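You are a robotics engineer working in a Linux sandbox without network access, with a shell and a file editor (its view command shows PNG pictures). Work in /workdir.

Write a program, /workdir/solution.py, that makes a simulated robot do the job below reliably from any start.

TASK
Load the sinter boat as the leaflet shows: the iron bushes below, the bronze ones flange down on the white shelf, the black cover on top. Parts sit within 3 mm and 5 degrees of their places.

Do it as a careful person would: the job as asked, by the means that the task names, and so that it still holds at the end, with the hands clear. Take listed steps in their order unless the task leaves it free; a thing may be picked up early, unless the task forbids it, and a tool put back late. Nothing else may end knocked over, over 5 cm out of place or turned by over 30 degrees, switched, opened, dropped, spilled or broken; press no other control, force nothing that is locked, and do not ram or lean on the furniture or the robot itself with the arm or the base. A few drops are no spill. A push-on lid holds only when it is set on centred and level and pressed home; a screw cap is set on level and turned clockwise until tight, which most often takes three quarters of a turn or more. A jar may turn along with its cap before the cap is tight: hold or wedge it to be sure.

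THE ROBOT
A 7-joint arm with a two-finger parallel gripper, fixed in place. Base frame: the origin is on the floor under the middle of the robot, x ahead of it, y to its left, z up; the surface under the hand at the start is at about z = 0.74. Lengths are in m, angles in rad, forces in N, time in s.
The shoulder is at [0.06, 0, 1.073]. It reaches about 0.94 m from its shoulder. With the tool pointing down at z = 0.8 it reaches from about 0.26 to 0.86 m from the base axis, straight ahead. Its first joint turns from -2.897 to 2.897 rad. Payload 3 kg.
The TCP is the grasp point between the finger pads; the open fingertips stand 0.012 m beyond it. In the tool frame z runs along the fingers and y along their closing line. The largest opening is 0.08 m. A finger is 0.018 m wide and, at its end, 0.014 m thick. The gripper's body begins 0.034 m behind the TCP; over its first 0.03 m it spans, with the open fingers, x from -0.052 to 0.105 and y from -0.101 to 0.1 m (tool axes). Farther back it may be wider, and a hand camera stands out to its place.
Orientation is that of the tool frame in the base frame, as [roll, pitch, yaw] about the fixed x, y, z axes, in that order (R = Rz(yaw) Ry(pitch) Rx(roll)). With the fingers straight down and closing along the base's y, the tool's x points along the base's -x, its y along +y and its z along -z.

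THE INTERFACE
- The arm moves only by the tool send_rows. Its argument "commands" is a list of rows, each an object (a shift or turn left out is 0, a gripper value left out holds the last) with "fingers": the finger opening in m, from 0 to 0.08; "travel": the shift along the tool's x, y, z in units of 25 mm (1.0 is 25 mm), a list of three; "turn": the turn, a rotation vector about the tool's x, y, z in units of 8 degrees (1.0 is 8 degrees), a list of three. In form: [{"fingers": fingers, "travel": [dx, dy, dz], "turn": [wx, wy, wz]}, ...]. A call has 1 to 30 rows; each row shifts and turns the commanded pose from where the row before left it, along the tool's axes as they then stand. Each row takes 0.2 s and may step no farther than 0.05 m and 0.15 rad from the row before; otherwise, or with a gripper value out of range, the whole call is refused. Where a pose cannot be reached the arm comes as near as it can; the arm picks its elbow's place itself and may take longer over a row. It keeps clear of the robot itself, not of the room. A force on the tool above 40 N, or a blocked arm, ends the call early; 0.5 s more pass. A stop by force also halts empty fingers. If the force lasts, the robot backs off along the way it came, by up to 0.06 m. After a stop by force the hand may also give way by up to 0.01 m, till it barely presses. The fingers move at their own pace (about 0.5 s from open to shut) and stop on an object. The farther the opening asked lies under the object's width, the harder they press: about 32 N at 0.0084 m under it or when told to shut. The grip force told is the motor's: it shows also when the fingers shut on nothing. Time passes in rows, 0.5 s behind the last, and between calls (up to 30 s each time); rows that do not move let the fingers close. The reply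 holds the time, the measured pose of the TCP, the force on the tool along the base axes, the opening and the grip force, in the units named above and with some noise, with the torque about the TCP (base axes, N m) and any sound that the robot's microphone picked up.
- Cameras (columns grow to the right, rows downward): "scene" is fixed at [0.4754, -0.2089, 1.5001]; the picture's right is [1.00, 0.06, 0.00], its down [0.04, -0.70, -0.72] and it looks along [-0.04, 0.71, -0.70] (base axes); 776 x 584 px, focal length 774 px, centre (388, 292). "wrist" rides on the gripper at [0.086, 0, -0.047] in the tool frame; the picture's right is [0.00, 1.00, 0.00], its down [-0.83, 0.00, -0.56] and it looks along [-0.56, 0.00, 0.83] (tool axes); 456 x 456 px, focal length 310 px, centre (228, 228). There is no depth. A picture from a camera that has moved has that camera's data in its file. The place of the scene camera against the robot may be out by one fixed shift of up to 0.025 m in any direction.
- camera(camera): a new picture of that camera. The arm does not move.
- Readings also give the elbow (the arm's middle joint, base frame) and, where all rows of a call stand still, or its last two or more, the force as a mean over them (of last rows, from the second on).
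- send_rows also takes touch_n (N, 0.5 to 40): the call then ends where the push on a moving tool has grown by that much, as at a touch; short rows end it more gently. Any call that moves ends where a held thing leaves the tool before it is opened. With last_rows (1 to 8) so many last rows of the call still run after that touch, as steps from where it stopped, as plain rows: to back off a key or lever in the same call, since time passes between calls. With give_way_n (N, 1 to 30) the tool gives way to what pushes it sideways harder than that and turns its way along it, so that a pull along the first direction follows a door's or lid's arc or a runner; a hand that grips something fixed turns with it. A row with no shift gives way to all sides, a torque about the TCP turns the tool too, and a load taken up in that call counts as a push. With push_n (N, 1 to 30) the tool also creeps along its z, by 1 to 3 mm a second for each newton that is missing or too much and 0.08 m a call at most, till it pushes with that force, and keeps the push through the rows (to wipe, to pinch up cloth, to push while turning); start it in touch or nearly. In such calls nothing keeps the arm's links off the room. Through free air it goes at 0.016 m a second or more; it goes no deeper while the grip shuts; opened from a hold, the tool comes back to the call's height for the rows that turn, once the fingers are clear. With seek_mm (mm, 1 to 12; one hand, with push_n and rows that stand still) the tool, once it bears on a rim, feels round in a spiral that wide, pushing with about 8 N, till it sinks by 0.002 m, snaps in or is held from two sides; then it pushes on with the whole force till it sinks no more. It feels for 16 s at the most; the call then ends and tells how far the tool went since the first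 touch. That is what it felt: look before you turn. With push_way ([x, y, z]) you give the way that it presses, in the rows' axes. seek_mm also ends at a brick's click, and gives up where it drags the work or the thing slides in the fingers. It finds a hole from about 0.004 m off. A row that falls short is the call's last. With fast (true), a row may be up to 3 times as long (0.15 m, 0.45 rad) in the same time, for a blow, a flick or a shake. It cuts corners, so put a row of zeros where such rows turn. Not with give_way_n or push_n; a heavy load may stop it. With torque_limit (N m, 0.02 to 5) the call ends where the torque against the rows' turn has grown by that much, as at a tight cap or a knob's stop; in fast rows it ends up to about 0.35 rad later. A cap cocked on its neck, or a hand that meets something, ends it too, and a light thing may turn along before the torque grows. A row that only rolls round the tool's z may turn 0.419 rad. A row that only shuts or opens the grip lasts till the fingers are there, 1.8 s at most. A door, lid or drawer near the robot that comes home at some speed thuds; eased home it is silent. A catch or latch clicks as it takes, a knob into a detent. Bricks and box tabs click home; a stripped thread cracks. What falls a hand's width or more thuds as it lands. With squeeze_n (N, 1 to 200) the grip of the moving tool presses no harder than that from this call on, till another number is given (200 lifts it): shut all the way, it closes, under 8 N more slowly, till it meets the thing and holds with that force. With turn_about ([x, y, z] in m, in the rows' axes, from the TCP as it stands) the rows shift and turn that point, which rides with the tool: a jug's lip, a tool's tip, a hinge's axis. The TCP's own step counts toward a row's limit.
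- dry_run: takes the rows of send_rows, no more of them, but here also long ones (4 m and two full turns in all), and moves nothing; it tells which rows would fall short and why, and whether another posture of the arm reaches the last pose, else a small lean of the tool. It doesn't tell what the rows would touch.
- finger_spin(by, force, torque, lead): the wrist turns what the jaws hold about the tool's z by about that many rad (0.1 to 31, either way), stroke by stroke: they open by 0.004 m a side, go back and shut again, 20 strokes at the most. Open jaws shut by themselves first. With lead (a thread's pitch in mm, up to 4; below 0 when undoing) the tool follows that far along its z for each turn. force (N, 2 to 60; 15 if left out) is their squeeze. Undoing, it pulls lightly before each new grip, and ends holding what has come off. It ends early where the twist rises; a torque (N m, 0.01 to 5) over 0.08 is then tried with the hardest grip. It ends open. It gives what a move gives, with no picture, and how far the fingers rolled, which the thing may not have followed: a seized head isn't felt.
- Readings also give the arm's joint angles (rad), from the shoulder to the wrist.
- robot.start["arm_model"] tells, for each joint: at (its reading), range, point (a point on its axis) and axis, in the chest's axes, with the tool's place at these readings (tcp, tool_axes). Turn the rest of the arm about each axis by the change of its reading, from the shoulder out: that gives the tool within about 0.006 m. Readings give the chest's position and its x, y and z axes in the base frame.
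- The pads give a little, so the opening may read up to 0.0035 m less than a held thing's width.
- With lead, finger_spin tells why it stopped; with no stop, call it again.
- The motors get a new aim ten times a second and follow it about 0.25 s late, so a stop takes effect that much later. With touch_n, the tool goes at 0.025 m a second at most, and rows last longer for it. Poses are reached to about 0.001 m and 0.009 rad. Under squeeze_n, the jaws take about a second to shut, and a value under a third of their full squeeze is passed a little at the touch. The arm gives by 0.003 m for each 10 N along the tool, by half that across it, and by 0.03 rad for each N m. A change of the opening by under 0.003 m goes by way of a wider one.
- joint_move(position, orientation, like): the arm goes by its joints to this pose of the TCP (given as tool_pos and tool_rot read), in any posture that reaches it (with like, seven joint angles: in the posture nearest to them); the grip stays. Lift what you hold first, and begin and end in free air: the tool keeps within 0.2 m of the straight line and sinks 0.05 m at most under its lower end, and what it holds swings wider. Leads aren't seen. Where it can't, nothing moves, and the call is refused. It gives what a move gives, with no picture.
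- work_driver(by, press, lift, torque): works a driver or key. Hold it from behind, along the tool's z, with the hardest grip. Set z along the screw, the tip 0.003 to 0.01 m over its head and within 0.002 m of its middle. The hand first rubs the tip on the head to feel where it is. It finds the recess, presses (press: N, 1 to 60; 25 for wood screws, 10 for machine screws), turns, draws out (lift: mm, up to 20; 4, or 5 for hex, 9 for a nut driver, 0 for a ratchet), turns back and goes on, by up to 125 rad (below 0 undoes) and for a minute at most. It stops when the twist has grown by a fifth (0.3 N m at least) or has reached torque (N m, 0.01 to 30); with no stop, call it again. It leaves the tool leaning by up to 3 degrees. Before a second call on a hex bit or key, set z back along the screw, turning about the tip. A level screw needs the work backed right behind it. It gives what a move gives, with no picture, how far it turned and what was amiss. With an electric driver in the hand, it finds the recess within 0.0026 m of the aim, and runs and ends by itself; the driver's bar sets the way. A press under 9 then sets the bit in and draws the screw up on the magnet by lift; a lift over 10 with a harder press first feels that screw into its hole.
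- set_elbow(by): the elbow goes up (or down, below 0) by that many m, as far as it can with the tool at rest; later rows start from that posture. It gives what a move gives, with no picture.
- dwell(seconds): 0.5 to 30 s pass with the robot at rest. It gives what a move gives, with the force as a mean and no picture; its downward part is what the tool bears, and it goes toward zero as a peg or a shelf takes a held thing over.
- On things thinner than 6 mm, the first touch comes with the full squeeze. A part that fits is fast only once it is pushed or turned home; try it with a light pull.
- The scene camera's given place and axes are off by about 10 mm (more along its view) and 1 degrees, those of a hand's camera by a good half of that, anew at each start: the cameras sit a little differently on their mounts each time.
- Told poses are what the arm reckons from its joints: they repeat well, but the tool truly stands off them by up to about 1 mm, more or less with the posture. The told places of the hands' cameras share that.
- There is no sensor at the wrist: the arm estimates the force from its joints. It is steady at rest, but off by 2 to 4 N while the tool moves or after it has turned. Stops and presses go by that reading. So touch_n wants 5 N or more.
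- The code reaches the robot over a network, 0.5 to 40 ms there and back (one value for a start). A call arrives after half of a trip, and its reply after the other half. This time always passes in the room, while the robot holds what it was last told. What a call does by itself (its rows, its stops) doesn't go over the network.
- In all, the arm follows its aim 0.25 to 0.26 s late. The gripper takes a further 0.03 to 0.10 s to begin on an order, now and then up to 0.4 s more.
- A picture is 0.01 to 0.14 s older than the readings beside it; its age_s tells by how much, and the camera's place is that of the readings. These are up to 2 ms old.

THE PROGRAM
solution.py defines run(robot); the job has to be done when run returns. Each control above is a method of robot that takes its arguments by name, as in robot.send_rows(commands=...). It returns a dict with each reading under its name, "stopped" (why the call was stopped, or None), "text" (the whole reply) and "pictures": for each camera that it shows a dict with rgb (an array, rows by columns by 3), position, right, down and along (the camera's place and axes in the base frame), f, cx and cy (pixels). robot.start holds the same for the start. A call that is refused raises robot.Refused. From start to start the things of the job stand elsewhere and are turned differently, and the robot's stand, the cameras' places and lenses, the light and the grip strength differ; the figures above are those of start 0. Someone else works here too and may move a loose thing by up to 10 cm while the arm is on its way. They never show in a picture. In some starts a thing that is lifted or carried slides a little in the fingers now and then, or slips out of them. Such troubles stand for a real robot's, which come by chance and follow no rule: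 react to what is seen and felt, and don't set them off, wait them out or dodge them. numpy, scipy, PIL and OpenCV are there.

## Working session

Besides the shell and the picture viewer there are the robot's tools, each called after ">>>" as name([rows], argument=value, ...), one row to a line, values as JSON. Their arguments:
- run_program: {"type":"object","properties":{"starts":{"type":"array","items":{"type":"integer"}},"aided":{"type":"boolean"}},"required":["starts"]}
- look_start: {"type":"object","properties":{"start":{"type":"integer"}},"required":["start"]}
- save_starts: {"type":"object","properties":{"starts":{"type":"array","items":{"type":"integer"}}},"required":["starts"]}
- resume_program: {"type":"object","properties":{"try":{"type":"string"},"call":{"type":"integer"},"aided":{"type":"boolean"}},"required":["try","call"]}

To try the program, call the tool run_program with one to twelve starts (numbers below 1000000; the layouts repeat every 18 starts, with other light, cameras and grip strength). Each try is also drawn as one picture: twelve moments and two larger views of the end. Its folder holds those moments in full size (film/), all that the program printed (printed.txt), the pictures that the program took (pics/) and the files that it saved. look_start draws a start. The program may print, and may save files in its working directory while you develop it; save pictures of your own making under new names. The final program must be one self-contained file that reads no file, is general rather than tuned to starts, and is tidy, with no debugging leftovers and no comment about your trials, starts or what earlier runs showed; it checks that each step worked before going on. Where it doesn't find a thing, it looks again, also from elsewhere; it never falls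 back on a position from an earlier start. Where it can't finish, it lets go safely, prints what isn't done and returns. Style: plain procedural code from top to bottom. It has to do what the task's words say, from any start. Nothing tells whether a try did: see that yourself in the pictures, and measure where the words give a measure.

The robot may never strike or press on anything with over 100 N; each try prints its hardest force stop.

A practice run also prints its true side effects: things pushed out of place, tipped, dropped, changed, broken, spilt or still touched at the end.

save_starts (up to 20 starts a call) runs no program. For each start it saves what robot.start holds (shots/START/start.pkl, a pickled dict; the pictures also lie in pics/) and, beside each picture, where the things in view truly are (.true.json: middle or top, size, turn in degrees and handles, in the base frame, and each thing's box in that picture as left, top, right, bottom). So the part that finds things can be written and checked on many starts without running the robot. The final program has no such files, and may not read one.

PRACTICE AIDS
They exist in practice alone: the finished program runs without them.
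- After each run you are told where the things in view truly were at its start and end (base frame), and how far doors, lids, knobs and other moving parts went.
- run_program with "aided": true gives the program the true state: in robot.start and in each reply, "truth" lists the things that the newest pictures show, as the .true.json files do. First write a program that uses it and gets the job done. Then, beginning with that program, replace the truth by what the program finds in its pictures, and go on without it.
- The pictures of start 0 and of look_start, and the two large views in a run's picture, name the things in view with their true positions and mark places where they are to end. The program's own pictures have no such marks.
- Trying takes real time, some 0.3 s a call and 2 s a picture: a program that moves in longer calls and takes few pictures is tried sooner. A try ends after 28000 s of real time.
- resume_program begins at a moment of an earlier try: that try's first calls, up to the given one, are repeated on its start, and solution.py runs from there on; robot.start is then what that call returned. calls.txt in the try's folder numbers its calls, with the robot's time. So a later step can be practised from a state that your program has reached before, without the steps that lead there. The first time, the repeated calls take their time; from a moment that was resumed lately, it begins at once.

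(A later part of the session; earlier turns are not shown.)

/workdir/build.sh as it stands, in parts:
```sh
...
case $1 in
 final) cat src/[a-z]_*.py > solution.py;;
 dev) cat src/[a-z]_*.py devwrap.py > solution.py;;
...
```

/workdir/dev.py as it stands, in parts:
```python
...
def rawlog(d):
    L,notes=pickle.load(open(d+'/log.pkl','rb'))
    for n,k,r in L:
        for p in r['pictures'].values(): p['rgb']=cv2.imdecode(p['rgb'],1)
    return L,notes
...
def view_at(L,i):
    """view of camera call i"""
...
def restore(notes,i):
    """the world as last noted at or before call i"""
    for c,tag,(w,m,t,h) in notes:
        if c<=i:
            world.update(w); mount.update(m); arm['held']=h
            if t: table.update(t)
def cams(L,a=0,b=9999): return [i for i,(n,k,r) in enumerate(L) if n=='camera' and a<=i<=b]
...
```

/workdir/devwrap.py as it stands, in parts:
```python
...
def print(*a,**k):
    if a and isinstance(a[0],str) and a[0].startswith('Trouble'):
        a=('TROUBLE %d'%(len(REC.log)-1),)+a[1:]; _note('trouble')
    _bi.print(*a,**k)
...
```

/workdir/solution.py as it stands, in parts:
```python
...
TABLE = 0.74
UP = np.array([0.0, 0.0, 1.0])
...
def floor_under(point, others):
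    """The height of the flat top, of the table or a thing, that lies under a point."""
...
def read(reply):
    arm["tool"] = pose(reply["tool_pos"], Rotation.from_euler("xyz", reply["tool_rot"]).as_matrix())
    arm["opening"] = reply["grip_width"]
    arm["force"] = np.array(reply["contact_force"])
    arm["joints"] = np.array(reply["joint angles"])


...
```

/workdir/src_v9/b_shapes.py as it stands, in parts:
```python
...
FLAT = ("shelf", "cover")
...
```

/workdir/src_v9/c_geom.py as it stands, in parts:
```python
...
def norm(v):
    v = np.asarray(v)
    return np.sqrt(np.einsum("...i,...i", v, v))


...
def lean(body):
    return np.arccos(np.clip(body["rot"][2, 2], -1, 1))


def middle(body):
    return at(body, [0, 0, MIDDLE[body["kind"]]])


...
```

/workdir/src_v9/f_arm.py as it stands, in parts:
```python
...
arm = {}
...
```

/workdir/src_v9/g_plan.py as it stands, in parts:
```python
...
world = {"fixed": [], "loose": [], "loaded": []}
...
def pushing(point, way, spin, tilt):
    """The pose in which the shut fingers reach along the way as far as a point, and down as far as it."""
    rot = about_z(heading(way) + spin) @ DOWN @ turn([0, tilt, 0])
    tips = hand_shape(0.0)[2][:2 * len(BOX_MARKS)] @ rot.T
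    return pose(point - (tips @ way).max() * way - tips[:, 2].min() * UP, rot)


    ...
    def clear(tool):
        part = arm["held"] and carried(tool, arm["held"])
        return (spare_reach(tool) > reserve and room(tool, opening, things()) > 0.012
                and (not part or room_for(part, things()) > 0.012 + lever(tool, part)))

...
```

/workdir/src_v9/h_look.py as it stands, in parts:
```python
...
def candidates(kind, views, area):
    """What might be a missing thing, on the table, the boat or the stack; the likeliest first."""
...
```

View /workdir/runs/054_start6001/film.png

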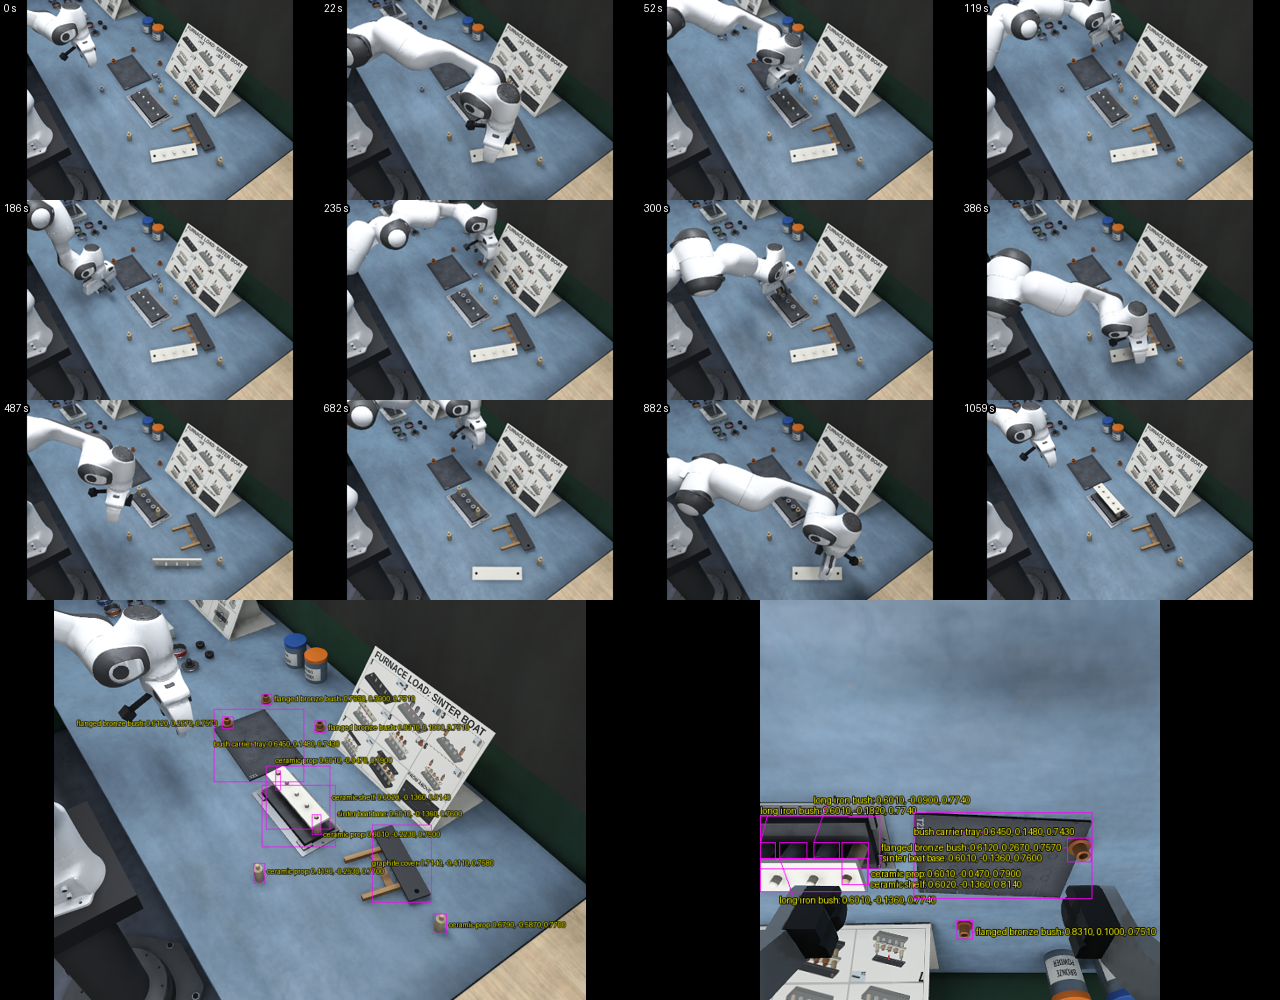

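```bash
cd /workdir && awk 'length>120{print FILENAME": "$0}' src/*.py; diff -ru src_v8 src | grep -v '^-' | cut -c2- | sed -n 1,330p
```

```text
iff -ru src_v8/b_shapes.py src/b_shapes.py
++ src/b_shapes.py	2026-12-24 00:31:37.643470884 +0000
@ -12,6 +12,8 @@
# rods: x, y, bottom, top, radius;  blocks: x, y, bottom, top, half length, half width;
# rings (mouths of holes): x, y, z, radius, and the way they face along z.
# Rods and blocks end where their chamfers begin, for that is where their edges show.
SHELF_PEGS = [(x, 0, PLATE, 0.0185, 0.0053) for x in (-PITCH, 0, PITCH)]
PLATE_HOLES = [(x, 0, z, 0.0057, facing) for x in (-END, END) for z, facing in ((PLATE, 1), (0, -1))]
SHAPES = {
    "iron": {
        "rods": [(0, 0, 0.0008, 0.0272, 0.012)],
@ -24,11 +26,12 @@
        "rings": [(0, 0, 0, 0.006, -1)]},
    "shelf": {
        "blocks": [(0, 0, 0, PLATE, 0.105, 0.027)],
        "rods": SHELF_PEGS,
        "rings": PLATE_HOLES},
    "cover": {
        "blocks": [(0, 0, 0, PLATE, 0.105, 0.027)],
        "rings": PLATE_HOLES},
    "pegs": {"rods": SHELF_PEGS},
    "boat": {
        "blocks": [(0, 0, 0, 0.0154, 0.105, 0.045)],
        "rods": [(x, 0, 0.0154, 0.0301, 0.0054) for x in (-PITCH, 0, PITCH)]
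iff -ru src_v8/c_geom.py src/c_geom.py
++ src/c_geom.py	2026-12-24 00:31:37.646812176 +0000
@ -70,6 +70,16 @@
    return at(body, [0, 0, MIDDLE[body["kind"]]])


def upended(body):
    """An iron bush or a plate that takes the same room with its other face for its foot."""
    return dict(body, pos=at(body, [0, 0, 2 * MIDDLE[body["kind"]]]), rot=body["rot"] * [1, -1, -1])


def levelled(body, z):
    """The body standing level at that height."""
    return thing(body["kind"], np.r_[body["pos"][:2], z], about_z(heading(body["rot"][:, 0])))


def solids(kind, which):
    return SHAPES[kind].get(which, [])

iff -ru src_v8/d_fit.py src/d_fit.py
++ src/d_fit.py	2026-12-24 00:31:37.644432292 +0000
@ -110,8 +110,9 @@
            ring(x, y, z, radius)
    for x, y, z0, z1, hx, hy in solids(kind, "blocks"):
        corners = [(x - hx, y - hy), (x + hx, y - hy), (x + hx, y + hy), (x - hx, y + hy)]
        face = z0 if kind in FLAT and eye[2] < 0 else z1
        for a, b in zip(corners, corners[1:] + corners[:1]):
            line(a + (face,), b + (face,))
    return np.concatenate(points), np.concatenate(ways)


iff -ru src_v8/e_find.py src/e_find.py
++ src/e_find.py	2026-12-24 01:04:04.971110478 +0000
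@ -7,6 +7,7 @@
SLIDING = (0.003, 0.003, 0.00002, 0.0002, 0.0002, 0.02)
NEAR = (3, 2, 2, 1.5, 1.5)
WIDE = (8, 6, 5, 4, 3, 2, 1.5)
PAINT = {"tray": "dark", "rest": "wood", "shelf": "white", "cover": "dark"}
table = {}


@ -156,9 +157,8 @@

def find_slab(kind, views, area, others, level):
    """The tray, the rest, the shelf or the cover; the last two may lie aslant."""
    top = {"tray": 0.006, "rest": 0.012, "shelf": 0.016, "cover": 0.018}[kind]
    plan = plan_view(views, lambda view: colour(view, PAINT[kind]), level + top, area, others)
    pattern = stencil([(x, y, hx, hy) for x, y, _, _, hx, hy in solids(kind, "blocks")], 0.7)
    found = []
    for point, angle in match(plan, pattern, area, level, 0.15 if kind == "rest" else 0.3, 4):
@ -174,15 +174,40 @@
    return [body for body in found if body["score"] > 0.35 and (kind not in FLAT or plausible(body, views, others))]


def find_on_edge(kind, views, area, others, level):
    """The shelf or the cover standing on a long edge, by its upper edge."""
    plan = plan_view(views, lambda view: colour(view, PAINT[kind]), level + 0.054, area, others)
    found = []
    for point, angle in match(plan, stencil([(0, 0, 0.105, 0.004)], 0.7), area, level + 0.027, 0.25, 3):
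        body = thing(kind, point, about_z(angle) @ turn([np.pi / 2, 0, 0]))
        near = showing(views, point + 0.03 * UP, others)
        if near and on_the_table([point]):
            body = slide_onto(facing_right(body, near, others), near, grid(0.024, 0.002), others)[0]
            found.append(settle_plate(body, near, others, level))
    return [body for body in found if body["score"] > 0.35 and plausible(body, views, others)]


def facing_right(plate, views, others):
    """The plate or its upended twin; where the shelf lies steeply, its pegs tell which it is."""
    def signs_of_pegs(body):
        blocking, tips = list(others) + [dict(body, kind="cover")], at(body, [(x, 0, 0.015) for x, *_ in SHELF_PEGS])
        return sum((support(view, dict(body, kind="pegs"), blocking)[1] - 0.15).sum()
                   + 20 * sample(colour(view, "white"), project(view, tips)).sum() for view in views)

    steep = plate["kind"] == "shelf" and abs(plate["rot"][2, 1]) > 0.3
    return max((plate, upended(plate)), key=signs_of_pegs if steep else lambda body: -lean(body))


def settle_plate(guess, views, others, level):
    """Tries the guess and the ways a plate can lie near it on that level, and keeps the best."""
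    flat = levelled(guess, level)

    def lying(roll, pitch, height, yaw=0.0):
        return dict(shifted(flat, height * UP), rot=flat["rot"] @ about_z(yaw) @ turn([roll, pitch, 0]))

    def settled(bodies):
        fitted = (fit(body, views, FREE, others, WIDE) for body in bodies)
        return best_of([facing_right(body, views, others) for body in fitted], views, others)

    ways = [(0, 0, 0), (0, 0, 0.014), (0.35, 0, 0.01), (-0.35, 0, 0.01), (0, 0.09, 0.01), (0, -0.09, 0.01)]
    near = grid(0.012, 0.002)
@ -204,11 +229,12 @@
    if middle(body)[2] < TABLE + needed or any(gap(other, middle(body), False) < needed for other in others):
        return False
    if kind in FLAT:
        lit = [np.copysign(0.027, body["rot"][2, 1])] if abs(body["rot"][2, 1]) > 0.8 else [-0.02, 0.02]
        points = at(body, [(x, y, PLATE / 2) for x in np.linspace(-0.1, 0.1, 11) for y in lit])
    else:
        points = at(body, [(0.007 * np.cos(t), 0.007 * np.sin(t), MIDDLE[kind] * k)
                           for t in range(6) for k in (0.4, 1.0, 1.6)])
    name = PAINT.get(kind, kind)
    shares = [sample(colour(view, name), project(view, points))[in_sight(view, points, blockers(view, others))]
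              for view in showing(views, middle(body) + 0.01 * UP)]
    shares = np.concatenate(shares + [np.zeros(1)])
@ -228,11 +254,6 @@
    return [(UP, 0.025)] + [(a, 0.011) for a in ring(1.57, 36)]


def grounded(body, views, others):
    """The body with its score, which is lessened where it would sink into the table or float."""
    lowest = at(body, rims(body["kind"]))[:, 2].min()
iff -ru src_v8/g_plan.py src/g_plan.py
++ src/g_plan.py	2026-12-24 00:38:30.569310753 +0000
@ -185,7 +185,7 @@
        for tilt in np.radians([0, -8, 8, -16, 16, 24, 32, 40]):
            for skew in np.radians([0, -5, 5, -9, 9, -12, 12, -16, 16, -20, 20]):
                rot = held["rot"] @ turn([skew, 0, 0]) @ DOWN @ turn([0, tilt, 0])
                for x in (0, -0.012, 0.012, -0.032, 0.032, -0.078, 0.078) if rot[2, 2] < -0.4 else ():
                    for y in (0, -0.005, 0.005, -0.008, 0.008):
                        for z in (0.006, 0.009):
                            cost = 2 * abs(tilt) + 4 * abs(skew) + 40 * abs(x) + 30 * abs(y) + 40 * z
@ -257,8 +257,8 @@
            if space < (0.002 if part["kind"] in ROUND else 0.001) or room(trial, opening, [part]) < 0.002:
                continue
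            grip["pos"][1] -= offset
            skew = abs(trial["rot"][:, 1] @ part["rot"][:, 2])
            firm = skew < 0.05 and touching > 0.0035 and lever(trial, part) < 0.04
            key = tuple(np.round(np.r_[grip["pos"] * 500, grip["rot"][2] * 30, firm]))
            if key not in placings:
                placings[key] = firm and place and plan_place(grip, place, round(width + 0.008, 3))
@ -270,37 +270,76 @@
                aside = way_out(trial, opening, held, others)
                if aside is not None:
                    best = {"cost": total, "tool": trial, "opening": opening, "width": width,
                            "grip": squared(grip), "direct": bool(placings[key]), "aside": aside,
                            "askew": part["kind"] in FLAT and skew > 0.18}
    return best


def pushing(point, way, spin, tilt):
    """The pose in which the shut fingers reach along the way as far as a point, and down as far as it."""
    rot = about_z(heading(way) + spin) @ DOWN @ turn([0, tilt, 0])
    tips = hand_shape(0.0)[2][:2 * len(BOX_MARKS)] @ rot.T
    return pose(point - (tips @ way).max() * way - tips[:, 2].min() * UP, rot)


def free_path(path, plate, others):
    """Whether the shut hand can come down beside the plate, and pass along the path clear of the others."""
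    return (all(room(shifted(path[0], lift * UP), 0.0, [plate]) > 0.001 for lift in (0, 0.01, 0.02, 0.03))
            and all(room(tool, 0.0, others) > 0.002 for tool in path) and in_reach(path[0]) and in_reach(path[-1]))


def slide_paths(plate, side, shifts, others):
    """Paths on which shut fingers can push a plate's side or drag it by its top, each with its options."""
    way = unit(shifts[-1])
    beside = np.r_[(side - 0.004 * way)[:2], floor_under(side + 0.004 * UP, others) + 0.002]
    for spin, tilt in itertools.product(np.pi / 2 * np.arange(4), (0, 0.3, -0.3)):
        starts = [(pushing(beside, way, spin, tilt), {"touch_n": 12})]
        if not tilt and middle(plate)[2] < TABLE + PLATE:
            starts.append((dict(starts[0][0], pos=at(plate, [PITCH / 2, 0, PLATE + 0.014])), {"push_n": 8}))
        for first, options in starts:
            path = [shifted(first, shift) for shift in shifts]
            if free_path(path, plate, others):
                yield path, options


def plan_slide(plate):
    """The path and options of a slide after which the plate can be taken squarely, and where it ends; or None."""
    others = things(plate)
    sides = [((x, y, 0), (0, -y, 0)) for x in (0, -0.035, 0.035) for y in (-0.027, 0.027)]
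    sides += [((x, 0, 0), (-x, 0, 0)) for x in (-0.105, 0.105)]
    points = at(plate, [point for point, _ in sides])
    for length, (side, inward) in itertools.product((0.03, 0.045, 0.06, 0.09, 0.13, 0.18), sides):
        shifts = np.outer(np.linspace(0, length, 12), unit(plate["rot"] @ inward * [1, 1, 0]))
        gaps = [room_for(shifted(plate, shift + 0.002 * UP), others) for shift in shifts]
        if min(gaps) < min(0, gaps[0]) - 0.002 or not on_the_table(points + shifts[-1]):
            continue
        drops = all(room_for(shifted(levelled(plate, TABLE + 0.002), shift), others) > 0 for shift in shifts[7:])
        ended = shifted(levelled(plate, TABLE) if drops else plate, shifts[-1])
        found = next(slide_paths(plate, at(plate, side), shifts, others), None)
        grasp = found and plan_grasp(ended, None, [plate])
        if grasp and grasp["cost"] < 10 and not grasp["askew"]:
            return found + (ended,)
    return None


def plan_roll(plate, without=()):
    """Likewise for a push that tips a plate, which is on edge or on its pegs, over its lower edge onto its back."""
    others = things(plate, *without)
    for body in [plate] + ([upended(plate)] if plate["kind"] == "cover" else []):
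        pivot = at(body, [0, -np.copysign(0.027, body["rot"][2, 1]), PLATE])
        way, angle = unit(body["rot"][:, 2] * [-1, -1, 0]), min(np.pi - lean(body), np.pi / 2)
        ended = levelled(dict(body, pos=pivot + 0.04 * way), pivot[2])
        if room_for(shifted(ended, 0.017 * UP), others) < 0 or not on_the_table([ended["pos"] + 0.03 * way]):
            continue
        edge = [pivot + 0.054 * (np.sin(t) * UP - np.cos(t) * way) for t in np.linspace(angle, np.pi / 2, 8)]
        track = [edge[0] - 0.008 * way] + [point + 0.009 * way for point in edge] + [edge[-1] + 0.025 * way]
        slants = [(k * np.pi / 2, 0) for k in range(4) if angle > 1.2]
        slants += [(np.pi + aside, np.pi / 4) for aside in (0, -0.25, 0.25, -0.5, 0.5)]
        for (spin, tilt), x in itertools.product(slants, (PITCH / 2, -PITCH / 2)):
            points = np.maximum(track + x * body["rot"][:, 0] - 0.022 * UP, [-9, -9, TABLE + 0.002])
            path = [pushing(point, way, spin, tilt) for point in points]
            if free_path(path, body, others):
                return path, {"touch_n": 12}, ended
    return None


iff -ru src_v8/h_look.py src/h_look.py
++ src/h_look.py	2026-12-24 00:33:32.522955946 +0000
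@ -83,10 +83,11 @@
        heights = [boat["pos"][2] + z for z in (BASE_TOP, SHELF_TOP, SHELF_TOP + SHOULDER)]
        levels += [(z, (boat["pos"], 0.18)) for z in heights
                   if z == heights[0] or any(body["pos"][2] + 0.06 > z for body in world["loaded"])]
    finders = [find_round] if kind in ROUND else [find_slab, find_on_edge] if kind in FLAT else [find_slab]
    found = []
    for finder, (level, where) in itertools.product(finders, levels):
        if missing(kind) > sum(body["score"] > SURE for body in found):
            found += finder(kind, views, where, things(), level)
    return sorted(found, key=lambda body: 0.06 * norm(body["pos"] - area[0]) / area[1] - body["score"]
                  + 0.15 * sum(norm(middle(body) - ghost) < 0.02 for ghost in ghosts if kind in MIDDLE))

@ -157,7 +158,7 @@
    boat = highest(filter(None, map(find_boat, likely)))
    if not boat:
        raise Trouble("the boat was not found")
    boat = levelled(boat, TABLE + 0.004)
    if heading(boat["rot"].T @ (boat["pos"] - arm["shoulder"])) < 0:
        boat["rot"] = boat["rot"] @ about_z(np.pi)
    return boat, views
@ -184,7 +185,7 @@
        boat, misfit = calibrate(boat, *zip(*used))
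    if misfit > 1.5:
        raise Trouble("the pictures of the boat do not agree")
    return levelled(boat, TABLE + 0.004), close


def survey(shift):
iff -ru src_v8/i_job.py src/i_job.py
++ src/i_job.py	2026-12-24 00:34:58.176592454 +0000
@ -117,8 +117,7 @@
    others = things(part)
    level = floor_under(middle(found), others)
    if lean(found) < 0.02 and abs(found["pos"][2] - level) < 0.003:
        found = refit(levelled(found, level), views[-1], others)
    off = norm(middle(found) - middle(part))
    part.update(found)
    return off
@ -203,7 +202,7 @@
    check_hold()
    part = carried(arm["tool"], arm["held"])
    if lean(part) < 0.5:
        part = levelled(part, TABLE)
    world["loose"].append(dict(part, score=1.0))
    let_go(0.025)

@ -268,29 +267,34 @@
    return bool(plan)


def toppled(part):
    return part["kind"] in FLAT and lean(part) > 1.3


def nudge(plate):
    """Slides a plate to where the fingers can take it squarely, or tips it flat; tells whether there was a way."""
    plan = plan_roll(plate) if toppled(plate) else plan_slide(plate)
    if plan:
        path, options, ended = plan
        go(shifted(path[0], HOVER * UP), 0.0)
        if feel(path[0]) > 0.003:
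            raise Trouble("the hand touched something on its way down")
        send(path[:1] * 3 + [tool for a, b in zip(path, path[1:]) for tool in between(a, b, 0.004)], **options)
        plate.update(shifted(ended, (arm["tool"]["pos"] - path[-1]["pos"]) * [1, 1, 0]), nudged=True)
        rise(HOVER)
        search(plate["pos"])
    return bool(plan)


def make_room(part):
    """Clears the way to a part that cannot be taken: nudges it, moves a neighbour or the top of the stack."""
    if part["kind"] in FLAT and nudge(part):
        return
    planner = plan_roll if toppled(part) else plan_grasp
    neighbours = [other for other in loose_parts(*MIDDLE) if other is not part and gap(other, middle(part)) < 0.13]
    neighbours.sort(key=lambda other: (not planner(part, without=[other]), gap(other, middle(part))))
    stack = sorted(world["loaded"], key=lambda body: STEPS.index(body["step"]))
    part["hemmed"] = bool(planner(part, without=neighbours + stack))
    if not part["hemmed"] or not any(map(put_aside, neighbours + stack[-1:])):
        raise Trouble("there is no way to take the %s" % part["kind"])

@ -323,6 +327,8 @@
    plan = approach(part, plan, place)
    if not plan:
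        return make_room(part)
    if plan["askew"] and not part.get("nudged") and nudge(part):
        return
    take(part, plan)
    if plan["direct"]:
        seat(step, place)
```

```bash
cd /workdir && cat > t80.py <<'EOF'
# plates in the logged surveys, found anew with the present code
from dev import *
for d in sys.argv[1:]:
    L,N=rawlog(d); arm.clear(); view_at(L,2); c0=[c for c,t,s in N if t=='found'][0]; restore(N,c0)
    old={b['kind']:b for b in world['loose'] if b['kind'] in FLAT}; world['loose']=[]
    V=[view_at(L,i) for i in cams(L,0,min(c0,40)) if 'wrist' in L[i][2]['pictures']]; out=[]; t=time.time()
    for k in FLAT:
        r=candidates(k,V,(world['fixed'][0]['pos'],0.62)); b=r[0]; world['loose'].append(b)
        out.append('%s n%d off %.1f lean %d/%d s %.2f/%.2f'%(k,len(r),1000*norm(middle(b)-middle(old[k])),np.degrees(lean(b)),np.degrees(lean(old[k])),b['score'],old[k]['score']))
    print(d[5:],*out,'%.0fs'%(time.time()-t),flush=True)
EOF
ls -d runs/048_* runs/052_* | timeout 400 xargs -P 2 -n 7 python3 t80.py
```

```text
048_start3013 shelf n1 off 0.0 lean 21/21 s 0.71/0.71 cover n1 off 0.0 lean 0/0 s 0.83/0.83 9s
048_start4017 shelf n2 off 0.0 lean 0/0 s 0.70/0.70 cover n1 off 0.0 lean 0/0 s 0.85/0.85 13s
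048_start4003 shelf n1 off 0.0 lean 22/22 s 0.79/0.79 cover n2 off 0.0 lean 0/0 s 0.89/0.89 8s
048_start4021 shelf n1 off 0.0 lean 22/22 s 0.74/0.74 cover n1 off 0.0 lean 0/0 s 0.87/0.87 4s
048_start4012 shelf n1 off 0.0 lean 1/1 s 0.66/0.66 cover n1 off 0.0 lean 0/0 s 0.82/0.82 6s
048_start4013 shelf n1 off 0.0 lean 1/1 s 0.68/0.68 cover n1 off 0.0 lean 0/0 s 0.79/0.79 10s
048_start4029 shelf n1 off 0.0 lean 0/0 s 0.69/0.69 cover n4 off 0.0 lean 0/0 s 0.81/0.81 18s
048_start4014 shelf n1 off 0.0 lean 0/0 s 0.81/0.81 cover n1 off 0.0 lean 0/0 s 0.90/0.90 9s
048_start4039 shelf n1 off 0.0 lean 21/21 s 0.72/0.73 cover n3 off 0.0 lean 0/0 s 0.84/0.84 10s
048_start4015 shelf n1 off 0.0 lean 5/5 s 0.76/0.76 cover n2 off 0.0 lean 0/0 s 0.89/0.89 11s
048_start4047 shelf n1 off 0.0 lean 0/0 s 0.73/0.73 cover n1 off 0.1 lean 0/0 s 0.80/0.79 11s
048_start4016 shelf n1 off 0.0 lean 0/0 s 0.74/0.74 cover n2 off 0.0 lean 0/0 s 0.86/0.86 9s
052_start6001 shelf n1 off 0.0 lean 22/22 s 0.75/0.75 cover n2 off 0.0 lean 0/0 s 0.87/0.87 9s
052_start6005 shelf n1 off 0.0 lean 19/19 s 0.77/0.77 cover n3 off 0.0 lean 0/0 s 0.86/0.86 10s
```

```bash
cd /workdir && python3 - <<'EOF'
import glob
def sub(f,a,b):
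    s=open(f).read(); assert s.count(a)==1,(f,a,s.count(a)); open(f,'w').write(s.replace(a,b))
sub('src/g_plan.py','''    beside = np.r_[(side - 0.004 * way)[:2], floor_under(side + 0.004 * UP, others) + 0.002]
''','''    low = max(floor_under(side + 0.004 * UP, others), side[2] - 0.02)
    beside = np.r_[(side - 0.004 * way)[:2], low + 0.002]
''')
sub('src/g_plan.py','''    """Likewise for a push that tips a plate, which is on edge or on its pegs, over its lower edge onto its back."""
''','''    """The path and options of a push that tips a plate from its edge or pegs onto its back, and where it ends."""
''')
sub('src/g_plan.py','''        track = [edge[0] - 0.008 * way] + [point + 0.009 * way for point in edge] + [edge[-1] + 0.025 * way]
''','''        track = np.vstack([edge[0] - 0.008 * way, edge + 0.009 * way, edge[-1] + 0.025 * way])
        track[:, 2] = np.maximum(track[:, 2] - 0.022, TABLE + 0.002)
''')
sub('src/g_plan.py','''            points = np.maximum(track + x * body["rot"][:, 0] - 0.022 * UP, [-9, -9, TABLE + 0.002])
            path = [pushing(point, way, spin, tilt) for point in points]
''','''            path = [pushing(point + x * body["rot"][:, 0], way, spin, tilt) for point in track]
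''')
files=sorted(glob.glob('src/[a-z]_*.py'))
for f in files:
    s=open(f).read().strip('\n')+'\n'
    open(f,'w').write(s+('' if f==files[-1] else '\n' if f==files[0] else '\n\n'))
EOF
python3 t78.py | cut -c1-190; awk 'length>120' src/*.py; ./build.sh final; grep -n -B3 -A2 '^# -----' solution.py | head -70; python3 -m pyflakes solution.py 2>&1 | head; cp solution.py final_v9.py; rm -rf src_v9; cp -r src src_v9
```

```text
None 0.0s
runs/051_start6005 start in plate [0.023 0.026 0.044] tool z [ 0.  0. -1.] spin 1.9 moves [ 0.    -0.033  0.   ] {'touch_n': 12} ends lean 0 z 0.740 0.0s
  on pegs, lean 153 NONE 0.3s
None 0.0s
runs/051_start6001 start in plate [0.023 0.026 0.044] tool z [ 0.  0. -1.] spin 1.8 moves [ 0.    -0.033  0.   ] {'touch_n': 12} ends lean 0 z 0.740 0.0s
  on pegs, lean 153 start in plate [0.023 0.051 0.018] tool z [ 0.4   0.58 -0.71] spin -1.3 moves [ 0.    -0.081  0.029] {'touch_n': 12} ends lean 0 z 0.740 0.0s
runs/052_start6001 roll -22 askew True start in plate [ 0.    -0.038  0.015] tool z [ 0.  0. -1.] spin -1.3 moves [-0.    0.03  0.  ] {'touch_n': 12} ends lean 0 z 0.740 7.0s
runs/052_start6005 roll -19 askew True start in plate [ 0.035 -0.039  0.014] tool z [ 0.  0. -1.] spin -1.3 moves [-0.    0.03  0.  ] {'touch_n': 12} ends lean 0 z 0.740 5.3s
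runs/048_start3013 roll -22 askew True start in plate [ 0.    -0.038  0.015] tool z [ 0.  0. -1.] spin -1.3 moves [-0.    0.03  0.  ] {'touch_n': 12} ends lean 0 z 0.740 9.4s
runs/048_start4003 roll -22 askew True start in plate [ 0.    -0.038  0.015] tool z [ 0.  0. -1.] spin -1.3 moves [-0.    0.03  0.  ] {'touch_n': 12} ends lean 0 z 0.740 9.0s
runs/048_start4039 roll -22 askew True start in plate [ 0.    -0.038  0.015] tool z [ 0.  0. -1.] spin -1.3 moves [-0.    0.03  0.  ] {'touch_n': 12} ends lean 0 z 0.740 8.0s
runs/043_start3053 roll -19 askew True start in plate [-0.035 -0.042  0.016] tool z [-0.17 -0.24 -0.96] spin -1.3 moves [-0.    0.03  0.  ] {'touch_n': 12} ends lean 0 z 0.740 4.3s
runs/044_start3071 roll -19 askew True start in plate [-0.035 -0.042  0.016] tool z [-0.17 -0.24 -0.96] spin -1.3 moves [-0.    0.03  0.  ] {'touch_n': 12} ends lean 0 z 0.740 4.8s
runs/043_start3049 roll -22 askew True start in plate [ 0.    -0.038  0.014] tool z [ 0.  0. -1.] spin -1.3 moves [-0.    0.03  0.  ] {'touch_n': 12} ends lean 0 z 0.740 8.9s
runs/043_start3067 roll -22 askew True start in plate [ 0.    -0.038  0.015] tool z [ 0.  0. -1.] spin -1.3 moves [-0.    0.03  0.  ] {'touch_n': 12} ends lean 0 z 0.740 8.4s
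12-from scipy.optimize import least_squares
13-from scipy.spatial.transform import Rotation
14-
15:# ---------------------------------------------------------------- shapes (m)
16-
17-TABLE = 0.74
--
65-MIDDLE = {"iron": 0.014, "bronze": 0.009, "prop": 0.025, "shelf": 0.004, "cover": 0.004}
66-
67-
68:# ---------------------------------------------------------------- geometry
69-
70-
--
238-    return np.array(boxes)
239-
240-
241:# ---------------------------------------------------------------- fitting shapes to pictures
242-
243-# The correction to the hand camera's given place and axes, found by calibrate().
--
487-    return placed(best.x), np.sqrt(np.mean(best.fun[:-12] ** 2))
488-
489-
490:# ---------------------------------------------------------------- finding things
491-
492-CELL = 0.003
--
813-    return found
814-
815-
816:# ---------------------------------------------------------------- the arm
817-
818-DOWN = np.diag([-1.0, 1.0, -1.0])
--
1021-    return view
1022-
1023-
1024:# ---------------------------------------------------------------- planning
1025-
1026-world = {"fixed": [], "loose": [], "loaded": []}
--
1453-    move(way[0] + way[1], fingers, len(way[0]))
1454-
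1455-
1456:# ---------------------------------------------------------------- keeping track of things
1457-
1458-SURE = 0.6  # a thing with a lower score is looked at again before it is believed
--
1672-    raise Hopeless("the work was not found")
1673-
1674-
1675:# ---------------------------------------------------------------- the job
1676-
1677-# kind, place along the boat, height of its foot over the boat's, and length of the peg that it goes over
python3.13: No module named pyflakes
```

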